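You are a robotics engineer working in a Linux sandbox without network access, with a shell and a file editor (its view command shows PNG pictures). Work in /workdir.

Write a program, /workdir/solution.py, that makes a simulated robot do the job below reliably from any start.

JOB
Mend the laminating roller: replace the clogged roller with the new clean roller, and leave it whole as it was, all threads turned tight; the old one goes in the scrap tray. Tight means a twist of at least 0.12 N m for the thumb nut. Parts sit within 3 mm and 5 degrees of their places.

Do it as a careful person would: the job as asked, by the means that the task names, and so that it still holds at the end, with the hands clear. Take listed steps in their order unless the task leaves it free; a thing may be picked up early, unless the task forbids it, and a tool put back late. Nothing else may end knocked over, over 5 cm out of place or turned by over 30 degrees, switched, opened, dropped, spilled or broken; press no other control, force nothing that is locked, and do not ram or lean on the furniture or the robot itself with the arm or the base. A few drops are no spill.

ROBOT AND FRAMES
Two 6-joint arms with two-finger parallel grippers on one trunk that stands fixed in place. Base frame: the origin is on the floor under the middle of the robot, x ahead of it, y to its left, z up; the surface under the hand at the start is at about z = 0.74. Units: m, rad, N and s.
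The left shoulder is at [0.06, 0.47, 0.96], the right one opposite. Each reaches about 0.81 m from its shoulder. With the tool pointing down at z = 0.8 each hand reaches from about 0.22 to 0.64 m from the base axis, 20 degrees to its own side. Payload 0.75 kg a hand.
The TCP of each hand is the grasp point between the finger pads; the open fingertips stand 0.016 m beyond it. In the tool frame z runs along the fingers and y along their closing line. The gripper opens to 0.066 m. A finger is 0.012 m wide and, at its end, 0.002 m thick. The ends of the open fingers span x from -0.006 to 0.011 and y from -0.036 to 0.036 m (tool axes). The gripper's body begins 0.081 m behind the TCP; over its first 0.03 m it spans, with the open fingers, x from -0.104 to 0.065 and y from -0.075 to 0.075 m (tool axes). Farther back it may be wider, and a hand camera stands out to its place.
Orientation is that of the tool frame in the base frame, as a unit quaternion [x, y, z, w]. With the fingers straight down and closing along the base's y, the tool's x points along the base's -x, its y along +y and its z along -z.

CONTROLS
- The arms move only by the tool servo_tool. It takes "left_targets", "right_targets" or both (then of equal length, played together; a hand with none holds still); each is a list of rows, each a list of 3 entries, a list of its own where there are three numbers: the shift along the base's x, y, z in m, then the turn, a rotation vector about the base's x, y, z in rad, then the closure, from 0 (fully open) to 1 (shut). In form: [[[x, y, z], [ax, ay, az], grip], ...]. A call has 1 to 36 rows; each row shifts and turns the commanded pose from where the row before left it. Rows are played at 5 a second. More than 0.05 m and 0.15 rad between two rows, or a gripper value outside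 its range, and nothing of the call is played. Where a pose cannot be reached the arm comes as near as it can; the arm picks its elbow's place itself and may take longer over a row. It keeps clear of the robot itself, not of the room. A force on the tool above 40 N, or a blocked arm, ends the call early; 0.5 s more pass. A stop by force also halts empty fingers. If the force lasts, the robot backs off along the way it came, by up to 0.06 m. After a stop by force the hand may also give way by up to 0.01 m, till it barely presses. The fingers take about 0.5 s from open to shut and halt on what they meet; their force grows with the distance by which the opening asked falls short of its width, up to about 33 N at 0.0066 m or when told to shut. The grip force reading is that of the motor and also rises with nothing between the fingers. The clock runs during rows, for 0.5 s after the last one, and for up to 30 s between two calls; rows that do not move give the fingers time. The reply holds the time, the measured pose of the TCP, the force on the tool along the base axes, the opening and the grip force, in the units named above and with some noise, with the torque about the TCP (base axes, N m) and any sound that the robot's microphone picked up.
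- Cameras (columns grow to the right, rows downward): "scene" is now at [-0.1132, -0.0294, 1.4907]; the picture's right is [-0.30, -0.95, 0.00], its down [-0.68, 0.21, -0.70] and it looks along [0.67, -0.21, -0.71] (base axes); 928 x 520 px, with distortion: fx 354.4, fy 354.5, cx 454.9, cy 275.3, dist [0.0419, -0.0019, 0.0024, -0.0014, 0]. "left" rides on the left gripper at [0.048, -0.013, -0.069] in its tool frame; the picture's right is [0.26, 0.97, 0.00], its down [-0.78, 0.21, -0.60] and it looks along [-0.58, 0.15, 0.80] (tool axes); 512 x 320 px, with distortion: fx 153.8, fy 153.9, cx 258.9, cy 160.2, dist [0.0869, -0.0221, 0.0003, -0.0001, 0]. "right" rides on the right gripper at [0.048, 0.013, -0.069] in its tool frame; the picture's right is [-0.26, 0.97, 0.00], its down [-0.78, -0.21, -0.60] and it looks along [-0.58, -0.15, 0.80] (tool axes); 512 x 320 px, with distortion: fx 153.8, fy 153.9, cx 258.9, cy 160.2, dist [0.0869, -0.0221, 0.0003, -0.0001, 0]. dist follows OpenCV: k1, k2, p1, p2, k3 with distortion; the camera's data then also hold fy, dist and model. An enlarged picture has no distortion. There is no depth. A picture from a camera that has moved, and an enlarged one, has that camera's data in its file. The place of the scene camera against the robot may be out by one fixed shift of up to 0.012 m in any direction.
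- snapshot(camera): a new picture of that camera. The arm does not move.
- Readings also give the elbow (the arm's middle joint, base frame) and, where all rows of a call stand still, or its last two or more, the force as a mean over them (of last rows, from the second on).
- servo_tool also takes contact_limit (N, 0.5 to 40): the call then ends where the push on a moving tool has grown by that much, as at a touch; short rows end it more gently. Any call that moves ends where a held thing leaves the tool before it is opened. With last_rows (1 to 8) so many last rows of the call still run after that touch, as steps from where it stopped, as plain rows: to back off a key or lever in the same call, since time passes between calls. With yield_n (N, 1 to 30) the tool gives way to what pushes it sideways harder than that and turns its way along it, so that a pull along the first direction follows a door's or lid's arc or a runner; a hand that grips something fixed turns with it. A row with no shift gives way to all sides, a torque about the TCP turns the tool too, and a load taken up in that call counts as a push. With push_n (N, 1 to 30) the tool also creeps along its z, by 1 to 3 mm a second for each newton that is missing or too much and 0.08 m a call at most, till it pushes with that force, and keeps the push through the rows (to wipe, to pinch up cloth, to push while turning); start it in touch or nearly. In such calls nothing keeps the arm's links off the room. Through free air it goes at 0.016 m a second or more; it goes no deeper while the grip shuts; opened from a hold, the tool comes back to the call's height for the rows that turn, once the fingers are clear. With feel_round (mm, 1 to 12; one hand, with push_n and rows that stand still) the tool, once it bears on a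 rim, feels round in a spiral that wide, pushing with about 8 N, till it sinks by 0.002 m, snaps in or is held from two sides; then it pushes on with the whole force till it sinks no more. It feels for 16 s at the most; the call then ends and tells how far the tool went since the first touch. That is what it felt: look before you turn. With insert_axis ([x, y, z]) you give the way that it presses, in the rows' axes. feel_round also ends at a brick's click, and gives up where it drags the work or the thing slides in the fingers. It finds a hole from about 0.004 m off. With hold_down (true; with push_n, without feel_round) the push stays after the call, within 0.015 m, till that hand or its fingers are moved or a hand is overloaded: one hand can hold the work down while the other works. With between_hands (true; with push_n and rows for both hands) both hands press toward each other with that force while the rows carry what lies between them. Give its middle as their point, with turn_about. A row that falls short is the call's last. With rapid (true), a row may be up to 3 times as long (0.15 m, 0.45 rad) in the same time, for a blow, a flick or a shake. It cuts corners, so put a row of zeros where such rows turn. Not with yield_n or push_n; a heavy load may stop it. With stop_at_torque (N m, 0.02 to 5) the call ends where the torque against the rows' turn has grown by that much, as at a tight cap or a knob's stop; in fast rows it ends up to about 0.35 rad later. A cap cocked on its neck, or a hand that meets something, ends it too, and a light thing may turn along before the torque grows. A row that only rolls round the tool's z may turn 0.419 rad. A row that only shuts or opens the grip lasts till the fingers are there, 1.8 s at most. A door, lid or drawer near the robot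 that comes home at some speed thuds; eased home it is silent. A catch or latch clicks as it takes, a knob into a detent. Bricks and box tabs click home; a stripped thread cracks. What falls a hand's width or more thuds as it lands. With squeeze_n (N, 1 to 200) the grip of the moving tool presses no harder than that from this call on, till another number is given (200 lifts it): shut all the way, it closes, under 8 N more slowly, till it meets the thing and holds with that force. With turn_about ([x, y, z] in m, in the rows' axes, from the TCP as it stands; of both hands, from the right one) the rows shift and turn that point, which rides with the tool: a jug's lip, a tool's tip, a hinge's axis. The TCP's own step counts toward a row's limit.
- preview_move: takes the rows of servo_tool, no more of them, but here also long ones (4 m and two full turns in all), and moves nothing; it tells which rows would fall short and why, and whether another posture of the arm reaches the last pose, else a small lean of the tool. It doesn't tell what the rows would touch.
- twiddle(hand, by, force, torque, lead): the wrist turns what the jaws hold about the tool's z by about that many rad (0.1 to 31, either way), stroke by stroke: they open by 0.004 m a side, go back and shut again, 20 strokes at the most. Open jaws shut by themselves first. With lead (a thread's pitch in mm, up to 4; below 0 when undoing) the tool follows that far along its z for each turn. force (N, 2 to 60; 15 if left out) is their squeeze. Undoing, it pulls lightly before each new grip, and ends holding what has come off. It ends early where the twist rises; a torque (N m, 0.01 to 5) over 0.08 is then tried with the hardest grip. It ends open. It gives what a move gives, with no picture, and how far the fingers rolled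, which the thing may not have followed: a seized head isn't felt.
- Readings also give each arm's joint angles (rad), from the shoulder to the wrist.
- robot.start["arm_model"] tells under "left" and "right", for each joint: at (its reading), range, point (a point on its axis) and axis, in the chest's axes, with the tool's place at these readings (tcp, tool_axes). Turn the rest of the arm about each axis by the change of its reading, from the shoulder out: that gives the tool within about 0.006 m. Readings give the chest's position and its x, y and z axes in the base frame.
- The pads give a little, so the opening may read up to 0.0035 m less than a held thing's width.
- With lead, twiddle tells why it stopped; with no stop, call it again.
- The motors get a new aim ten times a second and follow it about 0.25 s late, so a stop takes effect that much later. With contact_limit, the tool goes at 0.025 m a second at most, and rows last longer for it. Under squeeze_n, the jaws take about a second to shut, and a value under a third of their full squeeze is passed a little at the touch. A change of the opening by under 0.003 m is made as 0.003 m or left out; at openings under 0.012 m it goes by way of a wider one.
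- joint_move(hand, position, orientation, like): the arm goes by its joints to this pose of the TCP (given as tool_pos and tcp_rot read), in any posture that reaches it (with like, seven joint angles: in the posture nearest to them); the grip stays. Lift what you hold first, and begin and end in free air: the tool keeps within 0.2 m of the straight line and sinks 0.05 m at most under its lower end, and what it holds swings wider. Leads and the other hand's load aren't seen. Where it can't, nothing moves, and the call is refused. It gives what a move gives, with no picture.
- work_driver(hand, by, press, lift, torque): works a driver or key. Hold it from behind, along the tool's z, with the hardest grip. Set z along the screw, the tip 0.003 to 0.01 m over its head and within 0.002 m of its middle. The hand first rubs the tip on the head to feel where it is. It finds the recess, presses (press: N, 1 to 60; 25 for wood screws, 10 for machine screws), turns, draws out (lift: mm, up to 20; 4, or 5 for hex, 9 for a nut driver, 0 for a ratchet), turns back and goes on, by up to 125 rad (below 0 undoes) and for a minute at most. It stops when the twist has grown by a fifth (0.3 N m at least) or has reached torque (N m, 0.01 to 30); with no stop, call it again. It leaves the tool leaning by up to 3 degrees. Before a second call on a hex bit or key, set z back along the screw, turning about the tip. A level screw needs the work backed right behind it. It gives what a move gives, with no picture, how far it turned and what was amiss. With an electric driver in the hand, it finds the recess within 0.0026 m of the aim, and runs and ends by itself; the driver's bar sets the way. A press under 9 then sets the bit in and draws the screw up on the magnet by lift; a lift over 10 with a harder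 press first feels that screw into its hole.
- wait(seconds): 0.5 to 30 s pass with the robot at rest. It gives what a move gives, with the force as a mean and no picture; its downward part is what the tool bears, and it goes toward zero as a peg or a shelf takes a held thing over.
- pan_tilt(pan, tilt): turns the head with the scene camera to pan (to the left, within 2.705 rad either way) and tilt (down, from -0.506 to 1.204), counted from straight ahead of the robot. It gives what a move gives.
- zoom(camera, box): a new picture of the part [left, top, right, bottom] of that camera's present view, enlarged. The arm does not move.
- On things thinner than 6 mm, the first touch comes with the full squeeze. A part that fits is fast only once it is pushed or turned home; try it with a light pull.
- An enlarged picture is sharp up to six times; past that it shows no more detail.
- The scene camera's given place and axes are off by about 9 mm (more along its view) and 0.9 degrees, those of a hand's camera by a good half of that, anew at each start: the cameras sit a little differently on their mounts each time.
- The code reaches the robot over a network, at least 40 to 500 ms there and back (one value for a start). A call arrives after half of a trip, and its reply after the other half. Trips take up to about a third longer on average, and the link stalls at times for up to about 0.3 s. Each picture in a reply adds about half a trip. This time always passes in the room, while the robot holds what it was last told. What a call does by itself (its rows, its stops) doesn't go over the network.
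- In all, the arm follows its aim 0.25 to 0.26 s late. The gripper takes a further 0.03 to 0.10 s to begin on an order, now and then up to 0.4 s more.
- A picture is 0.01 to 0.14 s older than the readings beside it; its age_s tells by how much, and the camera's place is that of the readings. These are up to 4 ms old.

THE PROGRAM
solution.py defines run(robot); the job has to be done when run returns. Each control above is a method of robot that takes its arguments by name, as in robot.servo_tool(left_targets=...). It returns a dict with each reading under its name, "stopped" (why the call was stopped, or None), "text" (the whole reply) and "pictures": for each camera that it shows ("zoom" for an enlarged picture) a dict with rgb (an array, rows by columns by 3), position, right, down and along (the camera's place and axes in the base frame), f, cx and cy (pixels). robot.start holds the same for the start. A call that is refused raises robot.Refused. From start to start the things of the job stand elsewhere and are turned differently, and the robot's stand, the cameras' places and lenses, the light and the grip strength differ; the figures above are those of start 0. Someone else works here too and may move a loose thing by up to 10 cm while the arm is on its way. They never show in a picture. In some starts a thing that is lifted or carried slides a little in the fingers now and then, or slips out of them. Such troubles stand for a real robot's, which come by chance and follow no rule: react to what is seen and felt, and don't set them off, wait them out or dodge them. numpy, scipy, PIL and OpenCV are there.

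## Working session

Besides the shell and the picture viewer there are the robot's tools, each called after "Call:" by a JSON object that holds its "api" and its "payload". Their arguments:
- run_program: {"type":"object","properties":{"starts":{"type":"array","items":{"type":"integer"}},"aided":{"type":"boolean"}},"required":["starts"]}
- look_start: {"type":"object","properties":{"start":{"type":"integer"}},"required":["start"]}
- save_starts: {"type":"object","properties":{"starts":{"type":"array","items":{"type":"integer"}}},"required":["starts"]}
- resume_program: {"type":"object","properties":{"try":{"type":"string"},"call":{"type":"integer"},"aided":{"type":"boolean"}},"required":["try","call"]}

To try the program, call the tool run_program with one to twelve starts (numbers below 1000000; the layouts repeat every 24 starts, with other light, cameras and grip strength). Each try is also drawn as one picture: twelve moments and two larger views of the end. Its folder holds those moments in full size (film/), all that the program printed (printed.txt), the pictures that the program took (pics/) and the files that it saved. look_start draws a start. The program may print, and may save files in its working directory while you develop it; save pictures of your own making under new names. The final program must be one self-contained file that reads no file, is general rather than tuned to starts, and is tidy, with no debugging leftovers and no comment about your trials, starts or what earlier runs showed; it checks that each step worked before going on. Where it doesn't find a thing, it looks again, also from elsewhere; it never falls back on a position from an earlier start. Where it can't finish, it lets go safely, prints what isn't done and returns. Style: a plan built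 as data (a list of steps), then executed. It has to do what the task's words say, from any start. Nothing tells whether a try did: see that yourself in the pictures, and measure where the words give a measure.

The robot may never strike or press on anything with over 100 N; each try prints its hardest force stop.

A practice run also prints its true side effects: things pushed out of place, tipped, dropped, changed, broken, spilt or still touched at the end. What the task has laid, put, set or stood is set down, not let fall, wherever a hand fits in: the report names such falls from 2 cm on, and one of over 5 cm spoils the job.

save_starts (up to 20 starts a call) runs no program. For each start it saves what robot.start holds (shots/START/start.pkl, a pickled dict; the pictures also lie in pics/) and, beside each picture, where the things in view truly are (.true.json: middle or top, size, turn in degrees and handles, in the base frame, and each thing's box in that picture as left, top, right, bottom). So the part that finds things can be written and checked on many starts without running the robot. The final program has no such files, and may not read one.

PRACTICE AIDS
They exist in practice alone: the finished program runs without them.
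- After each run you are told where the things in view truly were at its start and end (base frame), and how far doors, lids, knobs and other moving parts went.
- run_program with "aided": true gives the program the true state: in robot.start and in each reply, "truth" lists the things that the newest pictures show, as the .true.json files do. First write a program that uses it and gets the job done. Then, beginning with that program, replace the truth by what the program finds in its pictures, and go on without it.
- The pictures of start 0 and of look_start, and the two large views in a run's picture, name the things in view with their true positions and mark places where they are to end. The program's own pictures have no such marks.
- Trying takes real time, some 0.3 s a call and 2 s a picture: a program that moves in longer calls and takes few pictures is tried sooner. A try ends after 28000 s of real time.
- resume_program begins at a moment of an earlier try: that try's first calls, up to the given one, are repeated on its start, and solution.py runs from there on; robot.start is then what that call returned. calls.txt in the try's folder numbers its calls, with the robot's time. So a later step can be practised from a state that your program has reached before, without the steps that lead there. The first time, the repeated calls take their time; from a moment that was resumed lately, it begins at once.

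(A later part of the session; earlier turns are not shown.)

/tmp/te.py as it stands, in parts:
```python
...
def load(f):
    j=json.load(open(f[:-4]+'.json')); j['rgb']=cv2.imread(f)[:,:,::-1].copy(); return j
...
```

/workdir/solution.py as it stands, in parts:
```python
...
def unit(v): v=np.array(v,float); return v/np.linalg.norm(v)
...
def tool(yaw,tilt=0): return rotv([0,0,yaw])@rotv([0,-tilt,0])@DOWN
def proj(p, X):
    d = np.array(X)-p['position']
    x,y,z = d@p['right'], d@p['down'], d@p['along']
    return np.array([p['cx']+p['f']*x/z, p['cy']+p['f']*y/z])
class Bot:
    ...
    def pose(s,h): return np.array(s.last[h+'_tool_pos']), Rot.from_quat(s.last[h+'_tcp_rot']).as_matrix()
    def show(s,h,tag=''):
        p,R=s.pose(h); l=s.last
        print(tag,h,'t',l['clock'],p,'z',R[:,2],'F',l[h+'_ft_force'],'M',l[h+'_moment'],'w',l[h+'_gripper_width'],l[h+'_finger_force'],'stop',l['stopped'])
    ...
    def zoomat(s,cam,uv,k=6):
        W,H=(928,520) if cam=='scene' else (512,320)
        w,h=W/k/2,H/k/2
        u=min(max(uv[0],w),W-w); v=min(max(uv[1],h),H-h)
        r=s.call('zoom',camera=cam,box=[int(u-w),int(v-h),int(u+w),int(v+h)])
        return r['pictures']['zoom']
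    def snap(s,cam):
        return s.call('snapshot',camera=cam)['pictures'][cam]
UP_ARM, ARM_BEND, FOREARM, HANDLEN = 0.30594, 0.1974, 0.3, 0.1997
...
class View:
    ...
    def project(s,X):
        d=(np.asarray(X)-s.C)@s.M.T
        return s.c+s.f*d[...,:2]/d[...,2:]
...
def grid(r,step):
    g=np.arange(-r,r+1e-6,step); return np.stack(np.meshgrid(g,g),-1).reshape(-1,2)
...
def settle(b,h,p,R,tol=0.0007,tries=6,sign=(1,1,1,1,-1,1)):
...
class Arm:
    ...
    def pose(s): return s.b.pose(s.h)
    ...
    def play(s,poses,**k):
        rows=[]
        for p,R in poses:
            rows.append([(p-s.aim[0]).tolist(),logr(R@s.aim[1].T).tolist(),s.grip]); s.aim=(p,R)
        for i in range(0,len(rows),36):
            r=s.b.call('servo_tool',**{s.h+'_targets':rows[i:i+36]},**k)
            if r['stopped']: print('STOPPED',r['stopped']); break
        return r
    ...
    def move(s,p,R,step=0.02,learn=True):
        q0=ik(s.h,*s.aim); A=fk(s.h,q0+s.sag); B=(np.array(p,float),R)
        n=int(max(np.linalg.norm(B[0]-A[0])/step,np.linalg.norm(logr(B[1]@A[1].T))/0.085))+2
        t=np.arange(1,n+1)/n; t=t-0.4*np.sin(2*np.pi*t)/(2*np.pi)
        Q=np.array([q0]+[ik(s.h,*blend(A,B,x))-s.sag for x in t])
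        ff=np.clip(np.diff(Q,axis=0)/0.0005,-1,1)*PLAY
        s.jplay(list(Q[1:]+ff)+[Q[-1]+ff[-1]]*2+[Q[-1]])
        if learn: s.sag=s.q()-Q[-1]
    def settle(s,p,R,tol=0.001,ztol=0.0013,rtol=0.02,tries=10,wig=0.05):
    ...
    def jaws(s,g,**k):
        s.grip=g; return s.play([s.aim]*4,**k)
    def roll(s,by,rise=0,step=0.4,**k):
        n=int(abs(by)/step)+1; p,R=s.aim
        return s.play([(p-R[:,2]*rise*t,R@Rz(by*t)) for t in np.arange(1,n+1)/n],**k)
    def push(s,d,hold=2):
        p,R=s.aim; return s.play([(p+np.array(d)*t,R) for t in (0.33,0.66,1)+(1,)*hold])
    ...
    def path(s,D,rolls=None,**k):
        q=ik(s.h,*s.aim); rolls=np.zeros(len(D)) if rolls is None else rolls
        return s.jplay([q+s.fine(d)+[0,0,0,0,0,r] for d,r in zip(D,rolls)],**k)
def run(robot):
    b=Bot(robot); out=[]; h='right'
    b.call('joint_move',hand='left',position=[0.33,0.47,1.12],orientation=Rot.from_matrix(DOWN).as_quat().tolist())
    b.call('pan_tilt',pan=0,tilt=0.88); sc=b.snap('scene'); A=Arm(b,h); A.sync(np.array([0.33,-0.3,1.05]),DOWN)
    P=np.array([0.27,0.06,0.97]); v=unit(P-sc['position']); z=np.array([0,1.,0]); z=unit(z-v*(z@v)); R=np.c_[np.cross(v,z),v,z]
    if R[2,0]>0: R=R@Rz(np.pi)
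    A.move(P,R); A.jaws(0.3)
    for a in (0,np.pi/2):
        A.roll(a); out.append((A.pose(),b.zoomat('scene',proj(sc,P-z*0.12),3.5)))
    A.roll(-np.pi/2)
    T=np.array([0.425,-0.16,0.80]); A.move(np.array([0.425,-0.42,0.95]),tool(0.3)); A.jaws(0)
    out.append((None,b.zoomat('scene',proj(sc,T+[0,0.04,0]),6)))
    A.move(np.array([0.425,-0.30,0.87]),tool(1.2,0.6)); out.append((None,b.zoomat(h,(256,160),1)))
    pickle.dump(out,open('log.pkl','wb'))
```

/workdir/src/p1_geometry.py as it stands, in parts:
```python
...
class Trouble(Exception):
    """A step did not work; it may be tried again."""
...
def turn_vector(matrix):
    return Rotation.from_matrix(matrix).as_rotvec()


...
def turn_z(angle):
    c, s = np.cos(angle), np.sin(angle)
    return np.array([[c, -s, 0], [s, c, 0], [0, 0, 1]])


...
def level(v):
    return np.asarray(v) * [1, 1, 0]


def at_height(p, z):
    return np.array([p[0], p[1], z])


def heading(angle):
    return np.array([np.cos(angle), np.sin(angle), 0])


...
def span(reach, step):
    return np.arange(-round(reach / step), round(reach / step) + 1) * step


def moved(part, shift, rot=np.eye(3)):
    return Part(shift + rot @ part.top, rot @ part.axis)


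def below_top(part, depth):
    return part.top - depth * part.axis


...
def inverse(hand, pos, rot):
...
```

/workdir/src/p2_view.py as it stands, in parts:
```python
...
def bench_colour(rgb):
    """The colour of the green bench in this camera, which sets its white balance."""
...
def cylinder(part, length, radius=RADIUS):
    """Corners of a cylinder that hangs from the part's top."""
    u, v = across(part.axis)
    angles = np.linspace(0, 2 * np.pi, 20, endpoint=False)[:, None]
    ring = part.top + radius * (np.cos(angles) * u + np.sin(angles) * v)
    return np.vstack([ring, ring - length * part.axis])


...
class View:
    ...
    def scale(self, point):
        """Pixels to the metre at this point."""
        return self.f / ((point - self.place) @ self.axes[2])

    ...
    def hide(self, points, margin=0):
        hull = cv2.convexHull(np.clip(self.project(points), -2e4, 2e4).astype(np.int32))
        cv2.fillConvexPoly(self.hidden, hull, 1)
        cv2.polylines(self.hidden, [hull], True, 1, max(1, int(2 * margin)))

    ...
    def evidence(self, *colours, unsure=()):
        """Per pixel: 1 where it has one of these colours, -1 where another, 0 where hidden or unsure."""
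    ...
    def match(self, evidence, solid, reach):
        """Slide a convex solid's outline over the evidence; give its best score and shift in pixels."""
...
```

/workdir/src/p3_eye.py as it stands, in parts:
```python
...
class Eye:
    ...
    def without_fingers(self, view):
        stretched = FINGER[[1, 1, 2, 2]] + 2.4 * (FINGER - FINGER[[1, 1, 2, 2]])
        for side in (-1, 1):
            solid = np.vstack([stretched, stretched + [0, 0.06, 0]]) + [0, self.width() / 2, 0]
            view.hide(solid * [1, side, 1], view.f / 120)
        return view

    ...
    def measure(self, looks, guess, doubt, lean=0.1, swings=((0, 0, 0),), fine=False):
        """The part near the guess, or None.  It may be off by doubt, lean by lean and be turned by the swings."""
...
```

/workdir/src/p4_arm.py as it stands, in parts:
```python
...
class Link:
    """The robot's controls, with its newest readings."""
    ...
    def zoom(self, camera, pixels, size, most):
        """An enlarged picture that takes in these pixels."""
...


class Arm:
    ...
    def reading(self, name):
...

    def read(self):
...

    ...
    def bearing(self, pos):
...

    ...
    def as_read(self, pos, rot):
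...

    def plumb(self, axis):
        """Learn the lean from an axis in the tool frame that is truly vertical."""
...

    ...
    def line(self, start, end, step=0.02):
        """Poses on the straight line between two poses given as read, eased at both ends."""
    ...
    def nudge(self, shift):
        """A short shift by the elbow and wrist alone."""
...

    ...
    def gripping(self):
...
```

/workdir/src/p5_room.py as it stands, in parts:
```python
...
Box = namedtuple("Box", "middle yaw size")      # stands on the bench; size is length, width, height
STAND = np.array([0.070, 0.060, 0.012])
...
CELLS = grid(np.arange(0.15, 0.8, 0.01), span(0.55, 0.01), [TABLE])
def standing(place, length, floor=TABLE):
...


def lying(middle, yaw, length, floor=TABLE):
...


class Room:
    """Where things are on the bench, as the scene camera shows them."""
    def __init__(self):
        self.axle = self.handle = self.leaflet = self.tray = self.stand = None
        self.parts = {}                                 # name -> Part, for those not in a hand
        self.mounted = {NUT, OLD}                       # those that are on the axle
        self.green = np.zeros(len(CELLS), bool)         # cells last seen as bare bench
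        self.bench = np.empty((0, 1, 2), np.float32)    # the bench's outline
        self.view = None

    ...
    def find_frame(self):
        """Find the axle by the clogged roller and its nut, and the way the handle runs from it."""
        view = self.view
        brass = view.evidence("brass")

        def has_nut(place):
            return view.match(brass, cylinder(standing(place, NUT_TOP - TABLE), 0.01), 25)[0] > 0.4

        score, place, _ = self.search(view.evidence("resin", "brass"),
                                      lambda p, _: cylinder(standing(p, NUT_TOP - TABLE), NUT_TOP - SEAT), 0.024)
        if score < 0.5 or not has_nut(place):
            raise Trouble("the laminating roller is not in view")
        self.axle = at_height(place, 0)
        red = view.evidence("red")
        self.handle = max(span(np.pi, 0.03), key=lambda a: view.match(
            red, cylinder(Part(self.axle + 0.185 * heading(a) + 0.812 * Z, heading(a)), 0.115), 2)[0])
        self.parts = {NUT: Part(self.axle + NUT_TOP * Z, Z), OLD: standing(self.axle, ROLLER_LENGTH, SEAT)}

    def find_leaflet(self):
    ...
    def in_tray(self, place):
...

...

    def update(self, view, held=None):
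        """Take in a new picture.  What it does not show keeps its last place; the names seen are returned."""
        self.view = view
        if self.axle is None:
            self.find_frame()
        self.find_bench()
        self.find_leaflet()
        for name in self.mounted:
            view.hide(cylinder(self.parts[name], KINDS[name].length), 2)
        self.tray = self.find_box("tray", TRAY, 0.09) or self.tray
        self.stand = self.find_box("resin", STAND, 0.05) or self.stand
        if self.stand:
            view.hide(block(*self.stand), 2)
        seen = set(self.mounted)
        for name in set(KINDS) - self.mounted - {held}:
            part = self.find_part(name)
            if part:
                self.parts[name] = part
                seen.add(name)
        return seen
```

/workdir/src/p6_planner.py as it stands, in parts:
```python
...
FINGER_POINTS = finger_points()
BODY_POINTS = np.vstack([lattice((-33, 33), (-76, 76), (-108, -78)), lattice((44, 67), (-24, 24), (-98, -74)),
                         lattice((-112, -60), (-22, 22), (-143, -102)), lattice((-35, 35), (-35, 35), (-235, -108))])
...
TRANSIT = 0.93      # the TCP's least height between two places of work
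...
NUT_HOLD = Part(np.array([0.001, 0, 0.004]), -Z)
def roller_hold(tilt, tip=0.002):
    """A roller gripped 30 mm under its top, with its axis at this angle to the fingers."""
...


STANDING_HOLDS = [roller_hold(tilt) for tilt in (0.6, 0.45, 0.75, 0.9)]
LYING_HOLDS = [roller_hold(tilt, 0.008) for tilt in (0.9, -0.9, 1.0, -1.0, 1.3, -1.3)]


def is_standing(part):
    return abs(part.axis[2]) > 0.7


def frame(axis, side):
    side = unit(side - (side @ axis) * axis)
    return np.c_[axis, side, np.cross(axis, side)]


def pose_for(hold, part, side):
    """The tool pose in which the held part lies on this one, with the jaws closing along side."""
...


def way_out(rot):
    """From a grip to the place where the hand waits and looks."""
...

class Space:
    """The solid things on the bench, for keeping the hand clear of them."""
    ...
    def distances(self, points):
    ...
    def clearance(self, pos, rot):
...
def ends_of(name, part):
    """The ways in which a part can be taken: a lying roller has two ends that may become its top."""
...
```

```bash
cd /workdir/src; python - <<'E'
s=open('p5_room.py').read()
s=s.replace('''    def update(self, view, held=None):''','''    def on_axle(self, name):
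        """Whether the picture shows this part on the axle."""
        colour, length = KINDS[name]
        seat = self.seat(name)
        return self.view.match(self.view.evidence(colour), cylinder(seat, length),
                               int(0.008 * self.view.scale(seat.top)))[0] > 0.5

    def seat(self, name):
        return Part(self.axle + NUT_TOP * Z, Z) if name == NUT else standing(self.axle, ROLLER_LENGTH, SEAT)

    def mount(self, name):
        self.mounted.add(name)
        self.parts[name] = self.seat(name)

    def forget(self, name):
        self.mounted.discard(name)
        self.parts.pop(name, None)

    def shift(self, by):
        self.axle = self.axle + by
        self.bench = self.bench + by[:2].astype(np.float32)
        self.parts = {name: moved(part, by) for name, part in self.parts.items()}
        self.leaflet = self.leaflet and (self.leaflet[0] + by, self.leaflet[1])
        self.tray, self.stand = (box and box._replace(middle=box.middle + by) for box in (self.tray, self.stand))

    def update(self, view, held=None):''')
s=s.replace('''        self.parts = {NUT: Part(self.axle + NUT_TOP * Z, Z), OLD: standing(self.axle, ROLLER_LENGTH, SEAT)}
''','''        self.mount(NUT)
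        self.mount(OLD)
''').replace("self.mounted = {NUT, OLD}                       #","self.mounted = set()                            #")
open('p5_room.py','w').write(s)
s=open('p6_planner.py').read()
s=s.replace('''LYING_HOLDS = [roller_hold(tilt, 0.008) for tilt in (0.9, -0.9, 1.0, -1.0, 1.3, -1.3)]
''','''LYING_HOLDS = [roller_hold(tilt, 0.008) for tilt in (0.9, -0.9, 1.0, -1.0, 1.3, -1.3)]
NUT_HOLDS = [NUT_HOLD] + [Part(np.array([0.004, 0, 0.012]) + 0.008 * hold.axis, hold.axis) for hold in STANDING_HOLDS]


def holds_for(name, part):
    return NUT_HOLDS if name == NUT else STANDING_HOLDS if is_standing(part) else LYING_HOLDS


def alike(hold, other, slant):
    return hold.axis @ other.axis > np.cos(slant) and norm(hold.top - other.top) < 0.004 + 0.04 * slant
''')
s+='''def free_spots(room, name, side):
    """Places where a part can stand on bare bench, those in front of the axle first."""
    green = room.green.reshape(len(np.unique(CELLS[:, 0])), -1).astype(np.uint8)
    spots = CELLS.reshape(*green.shape, 3)[::2, ::2][cv2.erode(green, np.ones((7, 7)))[::2, ::2] > 0]
    spots = spots[Space(room, without=[name]).distances(spots) > 0.045]
    order = np.argsort(norm(level(spots - room.axle) - [-0.1, 0.03 * side, 0], axis=1))
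    return [standing(spot, KINDS[name].length) for spot in spots[order[:40]]]


def tray_spots(room, upright):
    """Places in the tray for a roller, standing or lying, the middle first."""
    middle, yaw, _ = room.tray
    steps = [(0, 0), (0.02, 0), (-0.02, 0), (0, 0.012), (0, -0.012)]
    if upright:
        return [standing(middle + turn_z(yaw) @ [x, y, 0], ROLLER_LENGTH, TRAY_FLOOR) for x, y in steps]
    return [lying(middle, yaw + a, ROLLER_LENGTH, TRAY_FLOOR) for a in (0, np.pi, 0.4, -0.4, np.pi + 0.4, np.pi - 0.4)]


'''
open('p6_planner.py','w').write(s)
E
cat > p7_job.py <<'E'
# -------------------------------------------------------------------- the job

STROKE = 2.6            # the wrist turns the nut from this angle on one side to the same on the other
PITCH = 0.001
TIGHT = 0.2             # twist beyond that of the freely running nut, in N m
TRIES = 5


def side_of(arm):
    return 1 if arm.hand == "left" else -1


class Job:
    def __init__(self, robot):
        self.link = Link(robot)
        self.arms = [Arm(self.link, hand) for hand in SHOULDER]
        self.room = Room()
        self.camera = None                  # the scene camera's whole view
        self.camera_shift = np.zeros(3)     # from its given to its true place
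        self.nut_arm = self.thread = self.nut_lean = None
        self.roller_arm = self.roller_hold = self.roller_side = self.roller_lean = self.axle_tip = None

    # -- looking

    def face(self, pan):
        self.link("pan_tilt", pan=pan, tilt=0.88)
        picture = self.link("snapshot", camera="scene")["pictures"]["scene"]
        self.camera = self.scene_view(picture, bench_colour(picture["rgb"]))

    def scene_view(self, picture, bench):
        axes = np.array([picture["right"], picture["down"], picture["along"]])
        view = View(picture, picture["position"] + self.camera_shift, axes, bench)
        for arm in self.arms:
            pos, rot = arm.pose()
            joints = [pos - 0.11 * rot[:, 2], pos - 0.21 * rot[:, 2], np.array(arm.reading("elbow")), SHOULDER[arm.hand]]
            solids = [cylinder(Part(a, unit(a - b)), norm(a - b), 0.045) for a, b in zip(joints, joints[1:])]
            solids += [pos + points @ rot.T for points in (FINGER_POINTS, BODY_POINTS)]
            if arm.load:
                solids.append(cylinder(moved(arm.hold, pos, rot), KINDS[arm.load].length))
            for solid in solids:
                view.hide(solid, 0.016 * view.scale(pos))
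        return view

    def picture(self, aside=0.0):
        """An enlarged view of the bench round the work, or as far as this to its left."""
        focus = np.array([0.45, 0, 0]) if self.room.axle is None else self.room.axle
        corners = focus + aside * Y + np.array([[x, y, z] for x, z in ((-0.21, TABLE), (0.24, 0.83)) for y in (-0.33, 0.33)])
        size = np.array(self.camera.hidden.shape[::-1])
        return self.scene_view(self.link.zoom("scene", self.camera.project(corners), size, 6), self.camera.bench)

    def look(self, aside=0.0):
        carrier = self.carrier()
        return self.room.update(self.picture(aside), carrier and carrier.load)

    def look_from_above(self, arm, place):
        """Look at the bench round a place through a hand's camera."""
        rot = tool(arm.bearing(place), 0.0)
        self.travel(self.use(arm), at_height(place - 0.2 * heading(arm.bearing(place)), 1.02), rot)
        self.calibrate(arm)
        pos, rot = arm.pose()
        view = arm.eye.without_fingers(arm.eye.view(rot.T @ (at_height(place, TABLE) - pos), 0.13))
        view.place, view.axes = pos - arm.offset + rot @ view.place, view.axes @ rot.T
        return self.room.update(view)

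    def find(self, name):
        """Make sure that a loose part's place is known, looking from elsewhere where it is not in view."""
        if name in self.look() or name in self.room.parts:
            return
        for arm in self.arms:
            self.park(arm)
        if any(name in self.look(aside) for aside in (0, -0.3)):
            return
        for arm, step in product(self.arms, ([0.08, 0, 0], [-0.08, 0.12, 0], [0.08, 0.15, 0])):
            if name in self.look_from_above(arm, self.room.axle + np.array(step) * [1, side_of(arm), 0]):
                return
        raise Trouble(f"the {name} is nowhere to be seen")

    def calibrate(self, arm):
        for _ in range(4):
            if not arm.eye.calibrated:
                arm.eye.calibrate()
            if arm.eye.calibrated:
                return
            pos, rot = arm.pose()
            arm.move(pos + 0.02 * Z - 0.03 * heading(arm.bearing(pos)), rot)
        raise Trouble(f"the {arm.hand} camera does not show the fingers plainly")

    def sight(self, arm, looks, guess, doubt, plumb=False, **options):
        """Measure a part with the hand's camera; with plumb it is known to stand upright."""
        pos, rot = arm.pose()
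        seen = arm.eye.measure(looks, moved(guess, -rot.T @ pos, rot.T), doubt, **options)
        if seen and plumb:
            arm.plumb(seen.axis)
        return seen and moved(seen, *arm.pose())

    def regard(self, arm, fine=False):
        """Measure how the carried part lies in the fingers."""
        looks = LOOKS[arm.load]
        hold = (arm.eye.measure(looks, arm.hold, 0.005, fine=fine and arm.load != NUT)
                or arm.eye.measure(looks, arm.hold, 0.015, swings=grid([0], span(0.75, 0.15), [0])))
        if hold is None and fine:
            raise Trouble(f"the {arm.load} does not show in the fingers")
        arm.hold = hold or arm.hold

    # -- moving about

    def carrier(self):
        return next((arm for arm in self.arms if arm.load), None)

    def use(self, arm):
        for other in self.arms:
            if other is not arm:
                self.park(other)
        return arm

    def park(self, arm):
        if not arm.parked:
            self.travel(arm, arm.rest, tool(0))
            arm.park()

    def travel(self, arm, pos, rot):
        """Go up, over and down to a pose, as high as the things on the way demand."""
        here, axes = arm.pose()
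        if norm(level(pos - here)) > 0.04 or norm(turn_vector(rot @ axes.T)) > 0.4:
            space = Space(self.room)
            for height in (TRANSIT, 0.97, 1.02, 1.08):
                ends = [(at_height(p, max(p[2], height)), r) for p, r in ((here, axes), (pos, rot))]
                way = arm.line(*(arm.as_read(*end) for end in ends))
                if min(space.clearance(p - arm.offset, arm.upright(p) @ r) for p, r in way) > 0.025:
                    break
            if ends[0][0][2] > here[2] + 0.005:
                arm.move(*ends[0])
            arm.move(*ends[1])
        arm.move(pos, rot)

    def lower(self, arm, pos, rot):
        """Lower the carried part until something bears it; give how far above pos that was."""
        for height in np.arange(0.006, -0.022, -0.003):
            arm.move(pos + height * Z, rot, learn=False)
            above = arm.pose()[0][2] - pos[2]
            if above - height > 0.005:
                arm.move(pos + (above - 0.002) * Z, rot, learn=False)
                return above
        raise Trouble(f"nothing bears the {arm.load}")

    def let_go(self, arm):
        arm.jaws(OPEN)
        pos, rot = arm.pose()
        arm.move(pos + way_out(rot), rot)

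    # -- picking up and setting down

    def grip(self, arm, name, hold, stance):
        """Close the fingers on a part, steering by the hand's camera; give the part as it was last seen."""
        self.use(arm).jaws(OPEN)
        part, side = moved(stance.part, arm.offset), stance.rot[:, 1]
        pos, rot = pose_for(hold, part, side)
        self.travel(arm, pos + way_out(rot), rot)
        self.calibrate(arm)
        upright = is_standing(part)
        for doubt, back in ((0.025, 0.45), (0.008, 0.1), (0.004, 0)):
            swings = np.outer([0] if upright else span(8 * doubt, 0.1), rot[2])
            part = self.sight(arm, LOOKS[name], part, doubt, upright and name != NUT, swings=swings)
            if part is None:
                if name not in self.room.mounted:
                    self.room.forget(name)
                raise Trouble(f"the {name} is not where it was")
            pos, rot = pose_for(hold, Part(part.top, Z if upright else part.axis), side)
            arm.move(pos + back * way_out(rot), rot) if back else arm.settle(pos, rot, 0.0015)
        arm.jaws(SHUT)
        if not arm.gripping():
            raise Trouble(f"the fingers missed the {name}")
        arm.offset[2] = part.top[2] - stance.part.top[2]
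        arm.load, arm.hold = name, hold
        self.room.forget(name)
        return part

    def place(self, arm, goals):
        """Set the carried part down on the best of goals(), which are looked at again from close by."""
        name, waiting = arm.load, None
        for _ in range(4):
            stance = Space(self.room).stance(arm.hand, arm.hold, goals())
            if stance is None:
                raise Trouble(f"the {arm.hand} hand cannot set the {name} down there")
            pos, rot = stance.pos + arm.offset, stance.rot
            there = waiting is not None and norm(pos + way_out(rot) - waiting) < 0.035
            waiting = pos + way_out(rot)
            self.travel(arm, waiting, rot)
            if there:
                break
            self.look()
            self.regard(arm)
        arm.move(pos + 0.012 * Z, rot)
        if self.lower(arm, pos, rot) > 0.011:
            raise Trouble(f"the {name} met something on its way down")
        self.let_go(arm)
        self.room.parts[name] = stance.part

    def spots(self, arm, name, fit=lambda spot: True):
        """A few free places that this arm can set its load down on, and that are fit."""
        space, found = Space(self.room, without=[name]), []
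        for spot in free_spots(self.room, name, side_of(arm)):
            if len(found) < 5 and space.stance(arm.hand, arm.hold, [spot]) and fit(spot):
                found.append(spot)
        return found

    def fetch(self, name, merit):
        """Get a loose part into a grip that merit(arm, hold) rates, by way of the bench if need be."""
        for _ in range(3):
            arm = self.carrier()
            if arm is None:
                self.find(name)
                arm = self.pick(name, merit)
            if merit(arm, arm.hold) is not None:
                return arm
            good = [(other.hand, hold) for other, hold in product(self.arms, holds_for(name, Part(Z, Z)))
                    if merit(other, hold) is not None]
            space = Space(self.room)
            self.place(arm, lambda: self.spots(arm, name, lambda spot: any(
                space.stance(hand, hold, [spot]) for hand, hold in good)))
        raise Trouble(f"there is no good grip on the {name}")

    def pick(self, name, merit):
        part, space = self.room.parts[name], Space(self.room, without=[name])
        choices = []
        for arm, hold in product(self.arms, holds_for(name, part)):
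            stance = space.stance(arm.hand, hold, ends_of(name, part))
            worth = stance and merit(arm, hold)
            if stance and worth is None:
                halfway = space.stance(arm.hand, hold, free_spots(self.room, name, side_of(arm))[::8])
                worth = halfway and halfway.score - 10
            if worth is not None:
                choices.append((stance.score + worth, arm, hold, stance))
        if not choices:
            raise Trouble(f"no hand can get at the {name}")
        _, arm, hold, stance = max(choices, key=lambda choice: choice[0])
        self.grip(arm, name, hold, stance)
        pos, rot = arm.pose()
        arm.move(pos + 0.05 * Z, rot)
        self.regard(arm)
        return arm

    # -- work at the axle

    def feel_down(self, arm, pos, depth):
        """Sink to this depth under pos in short steps.  Give None, or the place where something stopped it."""
        lag, step = 0.0, 0.002
        now = touch = arm.pose()[0]
        while now[2] > pos[2] - depth:
            arm.nudge(0.5 * level(pos - now) - step * Z)
            before, now = now, arm.pose()[0]
            lag = max(lag + step - (before[2] - now[2]), 0)
            if before[2] > pos[2]:
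                touch = now
            if lag > 0.0055:
                return touch
        return None

    def feed(self, arm, tip, side, depth):
        """Put the carried part's bore over the axle's tip, trying round about it until the part sinks."""
        length = KINDS[arm.load].length
        spots = grid(span(0.007, 0.0005), span(0.007, 0.0005), [0])
        chance = 1 / (1 + (spots ** 2).sum(1) / 0.0025 ** 2) ** 3
        catches = norm(spots[:, None] - spots[None], axis=2) < 0.0013
        pos, rot = pose_for(arm.hold, Part(tip + length * Z, Z), side)
        self.travel(arm, pos + 0.02 * Z, rot)
        hold = None
        for attempt in range(24):
            if attempt % 4 == 0 or hold is None:
                self.regard(arm, fine=True)
                if hold and not alike(arm.hold, hold, 0.3):
                    raise Trouble(f"the {arm.load} has turned in the fingers")
                hold = hold or arm.hold
            centre, rot = pose_for(arm.hold, Part(tip + length * Z, Z), side)
            pos = centre + spots[np.argmax(catches @ chance)]
            arm.move(pos + 0.005 * Z, rot, step=0.006)
            arm.settle(pos + 0.005 * Z, rot, 0.0008)
            touch = self.feel_down(arm, pos, depth)
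            if touch is None:
                self.regard(arm, fine=True)
                foot = below_top(moved(arm.hold, *arm.pose()), length)
                if foot[2] < tip[2] - depth + 0.0015 and norm(level(foot - tip)) < 0.009:
                    return
                touch = arm.pose()[0]
            chance *= 1 - 0.8 * np.exp(-(norm(level(centre + spots - touch), axis=1) / 0.0015) ** 4)
            arm.move(at_height(pos, centre[2] + 0.008), rot, step=0.006)
        raise Trouble(f"the {arm.load} does not go on the axle")

    def nut_pose(self, nut, end):
        """The tool pose that grips the nut at one end of the wrist's stroke."""
        side = (tool(self.nut_arm.bearing(self.room.axle)) @ turn_z(end * STROKE))[:, 1]
        return pose_for(NUT_HOLD, Part(nut.top, Z), side)

    def reach_nut(self):
        """Bring the open fingers round the nut on the axle."""
        arm = self.use(self.nut_arm)
        arm.lean = self.nut_lean
        arm.jaws(OPEN)
        pos, rot = self.nut_pose(self.thread, -1)
        if norm(arm.pose()[0] - pos) > 0.015:
            self.travel(arm, pos + 0.03 * Z, rot)
        nut = self.sight(arm, LOOKS[NUT], moved(self.thread, 0.003 * Z), 0.008)
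        if nut is None:
            raise Trouble("the nut does not show on the axle")
        arm.move(*self.nut_pose(nut, -1))
        return nut

    def regrip_nut(self, nut, end):
        """Swing the open fingers to one end of the stroke and shut them on the nut; give the nut as seen."""
        arm = self.nut_arm
        arm.jaws(AJAR)
        arm.roll(inverse(arm.hand, *arm.as_read(*self.nut_pose(nut, end)))[5] - arm.joints()[5])
        nut = self.sight(arm, LOOKS[NUT], Part(nut.top, Z), 0.005, lean=0.02) or nut
        arm.settle(*self.nut_pose(nut, end))
        arm.jaws(SHUT)
        if not arm.gripping():
            raise Trouble("the fingers missed the nut")
        return nut

    def unscrew(self, nut):
        """Undo the nut stroke by stroke, until a light pull lifts it off."""
        arm = self.nut_arm
        for _ in range(14):
            nut = self.regrip_nut(nut, 1)
            arm.roll(-2 * STROKE)
            pos, rot = arm.pose()
            arm.push(0.014 * Z)
            if arm.pose()[0][2] > pos[2] + 0.005:
                arm.push(0.008 * Z)
                if arm.pose()[0][2] > pos[2] + 0.011:
                    arm.load, arm.hold = NUT, NUT_HOLD
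                    self.room.forget(NUT)
                    arm.move(pos + 0.04 * Z, rot)
                    return self.regard(arm)
                arm.push(-0.008 * Z)
            arm.push(-0.0132 * Z)
        raise Trouble("the nut does not come off")

    def drive_nut(self, gap, running):
        """One stroke of screwing on, slower as the twist rises.  True once the nut is tight."""
        arm, turned, pressed = self.nut_arm, 0.0, 0.0
        step = quick = 1.3 if gap > 0.0025 else 0.26
        while turned + step < 2 * STROKE + 0.01:
            arm.roll(step, advance=step * PITCH / (2 * np.pi))
            turned += step
            twist = arm.reading("moment")[2]
            extra = twist - np.median(running)
            pressed = pressed + step if extra > 0.14 and step < quick else 0.0
            if extra > TIGHT or pressed > 0.5:
                return True
            if extra < 0.06:
                running.append(twist)
            step = quick if extra < 0.06 else 0.05
        return False

    # -- the steps of the plan

    def survey(self):
        for arm in self.arms:
            arm.park()
            arm.closure = OPEN
            arm.play([arm.aim] * 2, squeeze_n=200)
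            arm.parked = True
        for pan in (0.0, -0.4, 0.4):
            try:
                self.face(pan)
                self.look()
            except Trouble:
                continue
            if self.room.tray:
                return
        raise Trouble("the laminating roller and the scrap tray are not both in view")

    def measure_thread(self):
        arm = self.nut_arm = min(self.arms, key=lambda arm: norm(SHOULDER[arm.hand] - self.room.axle))
        nut = self.room.seat(NUT)
        pos, rot = self.nut_pose(nut, 0)
        self.travel(arm, pos + 0.05 * Z, rot)
        self.calibrate(arm)
        for doubt, above in ((0.035, 0.03), (0.008, 0.006), (0.004, 0)):
            swings = grid(span(2 * doubt, 0.06), span(2 * doubt, 0.06), [0])
            nut = self.sight(arm, NUT_ON_ROLLER, nut, doubt, plumb=True, swings=swings)
            if nut is None:
                raise Trouble("the hand's camera does not show the nut")
            if above:
                pos, rot = self.nut_pose(nut, -1)
                arm.move(pos + above * Z, rot)
        self.thread, self.nut_lean = nut, arm.lean
        arm.offset = (nut.top[2] - NUT_TOP) * Z
        error = level(nut.top - self.room.axle)
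        self.camera_shift += error
        self.camera.place = self.camera.place + error
        self.room.shift(error)

    def take_nut_off(self):
        if NUT in self.room.mounted:
            self.unscrew(self.reach_nut())
        if self.nut_arm.load:
            self.look()
            self.place(self.nut_arm, lambda: self.spots(self.nut_arm, NUT))

    def tray_merit(self, arm, hold):
        stance = Space(self.room, without=[OLD]).stance(arm.hand, hold, self.tray_goals(hold))
        return stance and stance.score

    def tray_goals(self, hold):
        return tray_spots(self.room, upright=0 < -hold.axis[0] < 0.8)

    def pull_old_roller_off(self):
        """Pull the roller off with a grip that also suits the clean one, noting where it leaves the axle."""
        if OLD not in self.room.mounted:
            return
        self.look()
        choices = []
        for arm, hold in product(self.arms, STANDING_HOLDS):
            stance = Space(self.room, at_axle=True).stance(arm.hand, hold, [self.room.seat(OLD)], lift=0.1)
            if stance:
                clean = self.room.parts.get(NEW)
                pick = clean and is_standing(clean) and Space(self.room, [NEW]).stance(arm.hand, hold, [clean])
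                later = [-3 if merit is None else merit for merit in (pick.score if pick else None, self.tray_merit(arm, hold))]
                choices.append((stance.score + 0.5 * sum(later) - abs(hold.axis[0] + 0.53), arm, hold, stance))
        if not choices:
            raise Trouble("no hand can get at the clogged roller")
        _, arm, hold, stance = max(choices, key=lambda choice: choice[0])
        seated = self.grip(arm, OLD, hold, stance)
        arm.offset = seated.top - stance.part.top
        self.regard(arm, fine=True)
        arm.plumb(arm.hold.axis)
        pos, rot = arm.pose()
        tip_height = moved(arm.hold, pos, rot).top[2] + AXLE_TIP - SEAT - ROLLER_LENGTH
        self.roller_arm, self.roller_hold, self.roller_side, self.roller_lean = arm, hold, rot[:, 1], arm.lean
        self.axle_tip = at_height(seated.top, tip_height)
        for rise in (0.025, 0.05, 0.072):
            arm.move(pos + rise * Z, rot, step=0.006)
            if arm.pose()[0][2] < pos[2] + rise - 0.012:
                arm.jaws(OPEN)
                self.room.mount(OLD)
                raise Trouble("the clogged roller sticks on the axle")
        self.regard(arm, fine=True)
        self.axle_tip = at_height(below_top(moved(arm.hold, *arm.pose()), ROLLER_LENGTH), tip_height)
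        arm.move(pos + 0.11 * Z, rot, step=0.006)

    def old_roller_in_tray(self):
        part = self.room.parts.get(OLD)
        return part is not None and self.room.in_tray(below_top(part, ROLLER_LENGTH / 2))

    def scrap_old_roller(self):
        if not self.carrier():
            self.find(OLD)
        if not self.old_roller_in_tray():
            arm = self.fetch(OLD, self.tray_merit)
            self.place(arm, lambda: self.tray_goals(arm.hold))
            self.look()
        if not self.old_roller_in_tray():
            raise Trouble("the clogged roller is not in the tray")

    def put_clean_roller_on(self):
        arm = self.roller_arm
        seat = Part(self.axle_tip + (SEAT + ROLLER_LENGTH - AXLE_TIP) * Z, Z)
        if NEW not in self.room.mounted:
            self.fetch(NEW, lambda other, hold: 0 if other is arm and alike(hold, self.roller_hold, 0.13) else None)
            arm.lean = self.roller_lean
            self.feed(arm, self.axle_tip, self.roller_side, 0.006)
            start, rot = arm.pose()
            pos = at_height(start, seat.top[2] - (rot @ arm.hold.top)[2])
            for height in np.linspace(start[2] - pos[2], 0.009, 5)[1:]:
                arm.move(pos + height * Z, rot, step=0.005, learn=False)
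                if arm.pose()[0][2] > pos[2] + height + 0.012:
                    raise Trouble("the clean roller sticks on the axle")
            self.lower(arm, pos, rot)
            self.room.mount(NEW)
            self.let_go(arm)
        self.use(arm).lean = self.roller_lean
        pos, rot = pose_for(self.roller_hold, seat, self.roller_side)
        self.travel(arm, pos + way_out(rot), rot)
        seen = self.sight(arm, LOOKS[NEW], seat, 0.01)
        if seen is None or norm(seen.top - seat.top) > 0.01:
            self.room.forget(NEW)
            raise Trouble("the clean roller does not show on its seat")

    def screw_nut_on(self):
        arm = self.nut_arm
        if NUT in self.room.mounted:
            nut = self.regrip_nut(self.reach_nut(), -1)
        else:
            self.fetch(NUT, lambda other, hold: 0 if other is arm and alike(hold, NUT_HOLD, 0.2) else None)
            arm.lean = self.nut_lean
            tip = self.thread.top + (AXLE_TIP - NUT_TOP) * Z
            self.feed(arm, tip, self.nut_pose(self.thread, -1)[1][:, 1], 0.003)
            nut = moved(arm.hold, *arm.pose())
            arm.load = None
            self.room.mount(NUT)
        running = [0.07]
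        for stroke in range(16):
            gap = nut.top[2] - self.thread.top[2]
            if gap > 0.004:
                arm.push(-0.004 * Z)
            tight = self.drive_nut(gap, running)
            arm.jaws(AJAR)
            if gap > 0.004:
                arm.push(0.004 * Z)
            nut = self.regrip_nut(nut, -1) if not tight else self.sight(arm, LOOKS[NUT], nut, 0.005, lean=0.02) or nut
            gap = nut.top[2] - self.thread.top[2]
            if tight and gap < 0.0025:
                return self.let_go(arm)
            if tight or stroke >= 5 and gap > 0.005:
                self.unscrew(nut)
                raise Trouble("the nut did not run down its thread")
        raise Trouble("the nut does not come tight")

    def clear_and_check(self):
        for arm in self.arms:
            self.park(arm)
        self.look()
        if not self.old_roller_in_tray():
            self.scrap_old_roller()
            for arm in self.arms:
                self.park(arm)

    # -- when a step fails

    def recover(self):
        """Let go of what is not being carried, withdraw, and see what has become of a part that slipped."""
        for arm in self.arms:
            lost = arm.load if not arm.gripping() else None
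            if arm.load and not lost:
                pos, rot = arm.pose()
                arm.move(at_height(pos, max(pos[2], TRANSIT)), rot, step=0.008)
                self.regard(arm)
            elif not arm.parked and self.room.axle is not None:
                self.let_go(arm)
                self.park(arm)
            if lost:
                self.room.view = self.picture()
                self.room.mount(lost) if self.room.on_axle(lost) else self.room.forget(lost)

    def give_up(self):
        arm = self.carrier()
        if arm:
            self.place(arm, lambda: self.spots(arm, arm.load))
        self.recover()


PLAN = [
    ("look over the bench", Job.survey),
    ("measure the nut on the axle", Job.measure_thread),
    ("unscrew the thumb nut and lay it aside", Job.take_nut_off),
    ("pull the clogged roller off the axle", Job.pull_old_roller_off),
    ("set the clogged roller down in the scrap tray", Job.scrap_old_roller),
    ("slide the clean roller on the axle", Job.put_clean_roller_on),
    ("screw the thumb nut on and tighten it", Job.screw_nut_on),
    ("clear the hands and check the work", Job.clear_and_check),
]


def attempt(action, job):
    """Carry out an action; True if it worked."""
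    try:
        action(job)
        return True
    except Trouble as trouble:
        print(f"Trouble: {trouble}.")
        return False


def carry_out(action, job):
    for _ in range(TRIES):
        if attempt(action, job):
            return True
        attempt(Job.recover, job) or attempt(Job.recover, job)
    return False


def run(robot):
    job = Job(robot)
    for index, (_, action) in enumerate(PLAN):
        if not carry_out(action, job):
            attempt(Job.give_up, job)
            print("Not done: " + "; ".join(title for title, _ in PLAN[index:]) + ".")
            return
    print("Done: the clean roller is on, its nut is tight and the clogged roller is in the scrap tray.")
E
cat > debug.py <<'E'


# ======================================================================= DEBUG
import pickle as _pk, time as _time, traceback as _tb, sys as _sys
np.set_printoptions(precision=1, suppress=True, linewidth=200)
_S = dict(calls=0, fits=0, log=None, job=None)
def _log(*a):
    if _S['log'] is None: _S['log'] = open('log.txt', 'w')
    print(*a, file=_S['log'], flush=True)
def _say(*a):
    print(*a); _log('##', *a)
_call = Link.__call__
def _c(self, control, **k):
    r = _call(self, control, **k); _S['calls'] += 1
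    h = 'left' if 'left_targets' in k else 'right' if 'right_targets' in k else k.get('hand')
    if h:
        f = [x.name for x in _tb.extract_stack()[:-1] if x.name not in ('play', 'play_joints', 'follow', '_w', '<lambda>')][-2:]
        _log(_S['calls'], '%.0f' % r['clock'], h[0], '/'.join(f), np.array(r[h+'_tool_pos'])*1000, 'F', r[h+'_ft_force'], 'Mz', r[h+'_moment'][2], 'w', r[h+'_gripper_width'], r['stopped'] or '',
             [l for l in r['text'].split('\n') if any(w in l for w in ('sound', 'heard', 'crack', 'thud', 'click'))] or '')
    return r
Link.__call__ = _c
_meas = Eye.measure; _view = Eye.view; _fit = fit_outline
def _v(self, *a, **k):
    v = _view(self, *a, **k); _S.setdefault('views', []).append(v); return v
Eye.view = _v
def fit_outline(*a):
    r = _fit(*a); _S.setdefault('agree', {})[r[0].top.tobytes()] = r[1]; return r
def _m(self, looks, guess, doubt, **k):
    _S['views'] = []; _S['agree'] = {}; r = _meas(self, looks, guess, doubt, **k); _S['fits'] += 1; n = _S['fits']
    _pk.dump(dict(pics=[dict(rgb=v.rgb, f=v.f, cx=v.centre[0], cy=v.centre[1]) for v in _S['views']], place=self.place, axes=self.axes, bench=self.bench, hand=self.hand,
                  width=self.width(), colours=looks.colours, guess=tuple(guess), doubt=doubt, k=k, r=r and tuple(r)), open(f'fit{n:03d}.pkl', 'wb'))
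    _log('  fit', n, looks.colours, 'off', r and (r.top-guess.top)*1000, 'top', r and r.top*1000, 'axis', r and r.axis*57.3, 'foot', r and below_top(r, .075 if looks.length > .01 else .014)*1000, 'agree %.2f' % (_S['agree'].get(r.top.tobytes(), 0) if r else 0))
    return r
Eye.measure = _m
_cal = Eye.calibrate
def _k(self):
    r = _cal(self); _log('  calib', self.hand, '%.2f' % r, self.place*1000); return r
Eye.calibrate = _k
_upd = Room.update
def _u(self, view, held=None):
    _S['looks'] = _S.get('looks', 0)+1
    _pk.dump(dict(rgb=view.rgb, f=view.f, cx=view.centre[0], cy=view.centre[1], place=view.place, axes=view.axes, bench=view.bench, hidden=view.hidden.copy()), open(f"look{_S['looks']:02d}.pkl", 'wb'))
    r = _upd(self, view, held)
    _log('  look', _S['looks'], 'axle', self.axle[:2]*1000, 'tray', self.tray and self.tray.middle[:2]*1000, 'stand', self.stand and self.stand.middle[:2]*1000,
         {n[:5]+('' if n in r else '?'): (below_top(p, KINDS[n].length/2)*1000).round().tolist() for n, p in self.parts.items() if n not in self.mounted})
    return r
Room.update = _u
def _wrap(name, show):
    f = getattr(Job, name)
    def _w(self, *a, **k):
        _log('>', name); r = f(self, *a, **k); m = show(self, a, r)
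        if m: _log('  <', name, *m)
        return r
    setattr(Job, name, _w)
_wrap('sight', lambda s, a, r: r and (r.top*1000, 'lean', a[0].lean*57.3))
_wrap('feel_down', lambda s, a, r: ('aim', a[1]*1000, 'touch', None if r is None else (r-a[1])*1000, 'end', (a[0].pose()[0]-a[1])*1000))
_wrap('lower', lambda s, a, r: ('above %.1f' % (r*1000),))
_wrap('grip', lambda s, a, r: (a[0].hand, a[1], 'tilt %.2f' % np.arcsin(-a[2].axis[0]), 'score %.2f' % a[3].score, 'q', a[0].joints()*57.3, 'offset', a[0].offset*1000))
_fd = Job.feel_down
def _f(self, *a): _S['hops'] = _S.get('hops', 0)+1; return _fd(self, *a)
Job.feel_down = _f
_feed = Job.feed
def _fe(self, arm, tip, side, depth):
    _S['hops'] = 0; _feed(self, arm, tip, side, depth)
    _say('  fed', arm.load, 'hops', _S['hops'], 'foot-tip', (below_top(moved(arm.hold, *arm.pose()), KINDS[arm.load].length)-tip)*1000)
Job.feed = _fe
def attempt(action, job):
    try:
        action(job); return True
    except Trouble as t:
        _say('TROUBLE in', action.__name__, 'call', _S['calls'], ':', t); return False
def run(robot):
    t0 = _time.time(); first = 0
    if RESUME:
        d = _pk.load(open('/workdir/runs/%s/step%d.pkl' % RESUME, 'rb')); first = RESUME[1]
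        job = _thaw(d['job']); job.link.robot = robot; _S['calls'] = d['calls']
    else: job = Job(robot)
    for index, (title, action) in list(enumerate(PLAN))[first:]:
        job.link.robot = None; _pk.dump(dict(job=_freeze(job), calls=_S['calls']), open(f'step{index}.pkl', 'wb')); job.link.robot = robot
        _log('#### step', index, title, 'call', _S['calls'])
        if index == STOP: return
        try: ok = carry_out(action, job)
        except Exception: _say(_tb.format_exc()); return
        if not ok:
            attempt(Job.give_up, job); _say('NOT DONE', title); return
    _say('DONE', 'calls', _S['calls'], 'sim %.0f' % job.link.state['clock'], 'real %.0f' % (_time.time()-t0))
import io as _io
class _P(_pk.Pickler):
    def persistent_id(self, o):
        return o.__name__ if isinstance(o, type) and globals().get(o.__name__) is o and o.__module__ == Job.__module__ else None
class _U(_pk.Unpickler):
    def persistent_load(self, n): return globals()[n]
def _freeze(o):
    b = _io.BytesIO(); _P(b).dump(o); return b.getvalue()
def _thaw(b): return _U(_io.BytesIO(b)).load()
E
cat > ../build.sh <<'E'
#!/bin/bash
# build.sh [clean] | build.sh RESUME STOP
cd /workdir; cat src/p[1-7]_*.py > solution.py
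if [ "$1" != clean ]; then cat src/debug.py >> solution.py; echo "RESUME, STOP = ${1:-None}, ${2:-None}" >> solution.py; fi
python -c "import solution"
E
chmod +x ../build.sh; cd ..; ./build.sh None 5
cat > /tmp/tplan.py <<'E'
import json,time,sys; sys.path.insert(0,'/workdir')
from solution import *
L={0:((.425,-.13),(.496,-.131)),1:((.425,-.03),(.544,.01)),2:((.425,.07),(.485,.034),(.336,.059)),3:((.425,.07),(.493,.112),(.328,.09)),4:((.425,.07),(.381,.141),(.546,.077)),5:((.425,-.03),(.539,0)),6:((.475,-.08),(.399,-.073)),7:((.425,-.13),(.48,-.146)),8:((.525,-.13),(.504,-.181)),9:((.425,-.03),(.568,.041),(.394,.074)),10:((.425,-.08),(.514,-.145)),11:((.425,-.03),(.575,-.005)),12:((.425,.07),(.506,.054)),13:((.425,-.03),(.541,.012)),14:((.425,.07),(.516,.091)),15:((.475,-.08),(.309,-.167),(.443,.044)),16:((.425,-.08),(.297,-.064)),17:((.425,.02),(.305,-.056)),18:((.475,-.08),(.629,.111)),19:((.475,-.13),(.495,-.071)),20:((.425,.07),(.563,.256),(.543,.054)),21:((.425,.07),(.516,.1)),22:((.525,-.13),(.56,.055)),23:((.425,-.03),(.452,.106))}
for k,v in L.items():
    r=Room(); r.axle=np.r_[v[0],0]; r.handle=-np.pi/2; r.mount(OLD); r.leaflet=(r.axle+[.2 if k in(4,20) else .185,0,TABLE],X)
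    r.tray=Box(np.r_[v[2],0] if len(v)>2 else r.axle+[-.075,.12,0],np.pi/2 if k not in(4,9,20) else 0,TRAY); r.stand=Box(r.axle+[.09,.12,0],np.pi/2,STAND); r.bench=np.array([[[0,v[0][1]+.235]]])
    r.parts[NEW]=c=standing(v[1],.075) if k!=9 else lying(v[1],np.radians(31+90),.075); out=[]; t0=time.time()
    for h in SHOULDER:
        for hold in STANDING_HOLDS:
            a=Space(r,at_axle=True).stance(h,hold,[r.seat(OLD)],lift=.1)
            if not a: continue
            p=k!=9 and Space(r,[NEW]).stance(h,hold,[c]); t=Space(r).stance(h,hold,tray_spots(r,True))
            out.append((a.score+.5*sum(x.score if x else -3 for x in(p,t))-abs(hold.axis[0]+.53),'%s%.2f[%s]'%(h[0],np.arcsin(-hold.axis[0]),' '.join('%.1f'%x.score if x else '--' for x in(a,p,t)))))
    print(k,'%.1fs'%(time.time()-t0),*[o[1] for o in sorted(out)[::-1][:4]])
    if k==9:
        for h in SHOULDER:
            print(h,[(round(np.arcsin(-hold.axis[0]),2),)+tuple(s and round(s.score,1) for s in (Space(r,[NEW]).stance(h,hold,ends_of(NEW,c)),Space(r,[NEW]).stance(h,hold,[standing([.31,-.05],.075)]))) for hold in LYING_HOLDS])
E
python /tmp/tplan.py | sed 's/np.float64//g'
```

```text
0 0.7s r0.45[1.3 1.1 1.7] r0.60[0.9 0.3 1.4] r0.75[0.6 -0.1 1.2] l0.75[1.1 -- 1.2]
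1 0.9s l0.45[1.8 1.6 1.5] l0.60[1.7 1.9 1.3] l0.75[1.3 1.5 1.2] r0.60[0.3 0.6 1.6]
2 1.0s l0.60[1.3 -0.3 1.3] l0.75[0.9 -0.1 1.1] l0.45[1.7 -- 1.6] l0.90[0.3 0.1 0.5]
3 0.9s l0.45[1.6 1.7 1.5] l0.60[1.1 1.4 1.2] l0.75[0.3 1.3 1.0] l0.90[-0.2 0.4 0.5]
4 0.6s l0.45[1.7 1.5 1.8] l0.60[1.4 1.2 1.6] l0.75[0.3 1.1 1.3] l0.90[-0.1 1.1 0.8]
5 1.0s l0.60[1.7 1.8 1.3] l0.45[1.8 1.0 1.5] l0.75[1.3 1.5 1.2] r0.45[0.9 0.7 1.9]
6 0.8s r0.45[0.8 1.3 1.9] l0.60[0.5 1.5 1.4] l0.75[0.9 0.8 1.1] r0.60[0.2 0.9 1.6]
7 0.8s r0.45[0.6 1.1 1.7] r0.60[0.5 0.4 1.4] r0.75[0.4 -0.2 1.2] l0.75[0.7 -- 1.2]
8 0.5s r0.45[0.8 -- 1.9] r0.60[0.2 -- 1.6] r0.75[-0.3 -- 1.3] r0.90[-0.4 -- 0.8]
9 0.8s l0.45[1.8 -- 1.6] l0.60[1.7 -- 1.1] r0.45[0.9 -- 1.6] l0.75[1.3 -- 0.7]
left [((0.9), (-0.4), (1.1)), ((-0.9), (-0.1), (1.3)), ((1.0), (0.1), (0.9)), ((-1.0), (0.6), (-0.1)), ((1.3), None, (-1.2)), ((-1.3), None, None)]
right [((0.9), None, (1.1)), ((-0.9), None, (1.5)), ((1.0), None, (1.1)), ((-1.0), None, (0.2)), ((1.3), None, (-0.9)), ((-1.3), None, None)]
10 0.9s l0.60[1.6 -- 1.4] l0.75[1.5 -- 1.2] r0.45[0.8 -- 1.9] l0.45[0.6 -- 1.6]
11 0.9s l0.60[1.7 1.3 1.3] l0.75[1.3 1.4 1.2] r0.60[0.3 1.7 1.6] l0.45[1.8 -- 1.5]
12 0.7s l0.45[1.7 0.3 1.4] l0.60[1.4 0.8 1.2] l0.75[0.9 1.1 1.2] l0.90[0.4 1.0 1.2]
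13 0.9s l0.45[1.8 1.7 1.5] l0.60[1.7 1.9 1.3] l0.75[1.3 1.4 1.2] r0.60[0.3 0.7 1.6]
14 0.7s l0.45[1.7 1.7 1.4] l0.60[1.4 1.5 1.2] l0.75[0.9 1.2 1.2] l0.90[0.4 0.3 1.2]
15 0.7s r0.45[0.8 1.3 1.9] l0.75[1.1 1.6 1.2] l0.60[0.5 2.0 1.5] r0.60[0.2 1.2 1.7]
16 1.1s l0.60[1.6 1.5 1.4] l0.75[1.5 0.9 1.2] r0.45[0.8 1.3 1.8] l0.45[0.6 1.9 1.6]
17 1.0s l0.45[1.8 1.8 1.4] l0.60[1.5 1.5 1.3] r0.45[1.0 1.5 1.6] l0.75[1.1 0.9 1.2]
18 0.8s l0.75[1.1 0.4 1.1] l0.90[1.0 0.5 0.6] l0.60[0.5 0.1 1.4] r0.45[0.8 -- 1.9]
19 0.6s r0.45[0.8 0.0 1.8] r0.60[0.2 0.3 1.4] r0.75[-0.3 0.4 1.2] r0.90[-0.5 0.2 0.7]
20 0.5s l0.45[1.7 1.6 1.7] l0.60[1.4 1.4 1.6] l0.75[0.9 1.3 1.3] l0.90[0.4 0.6 1.0]
21 0.7s l0.45[1.7 1.6 1.4] l0.60[1.4 1.5 1.2] l0.75[0.9 1.2 1.2] l0.90[0.4 0.0 1.2]
22 0.4s r0.75[-0.3 1.2 1.3] r0.45[0.8 -- 1.9] r0.90[-0.4 0.3 0.8] r0.60[0.2 -- 1.6]
23 0.9s l0.45[1.8 1.7 1.5] l0.60[1.7 1.3 1.3] l0.75[1.1 0.8 1.0] r0.60[0.3 1.1 1.6]
```

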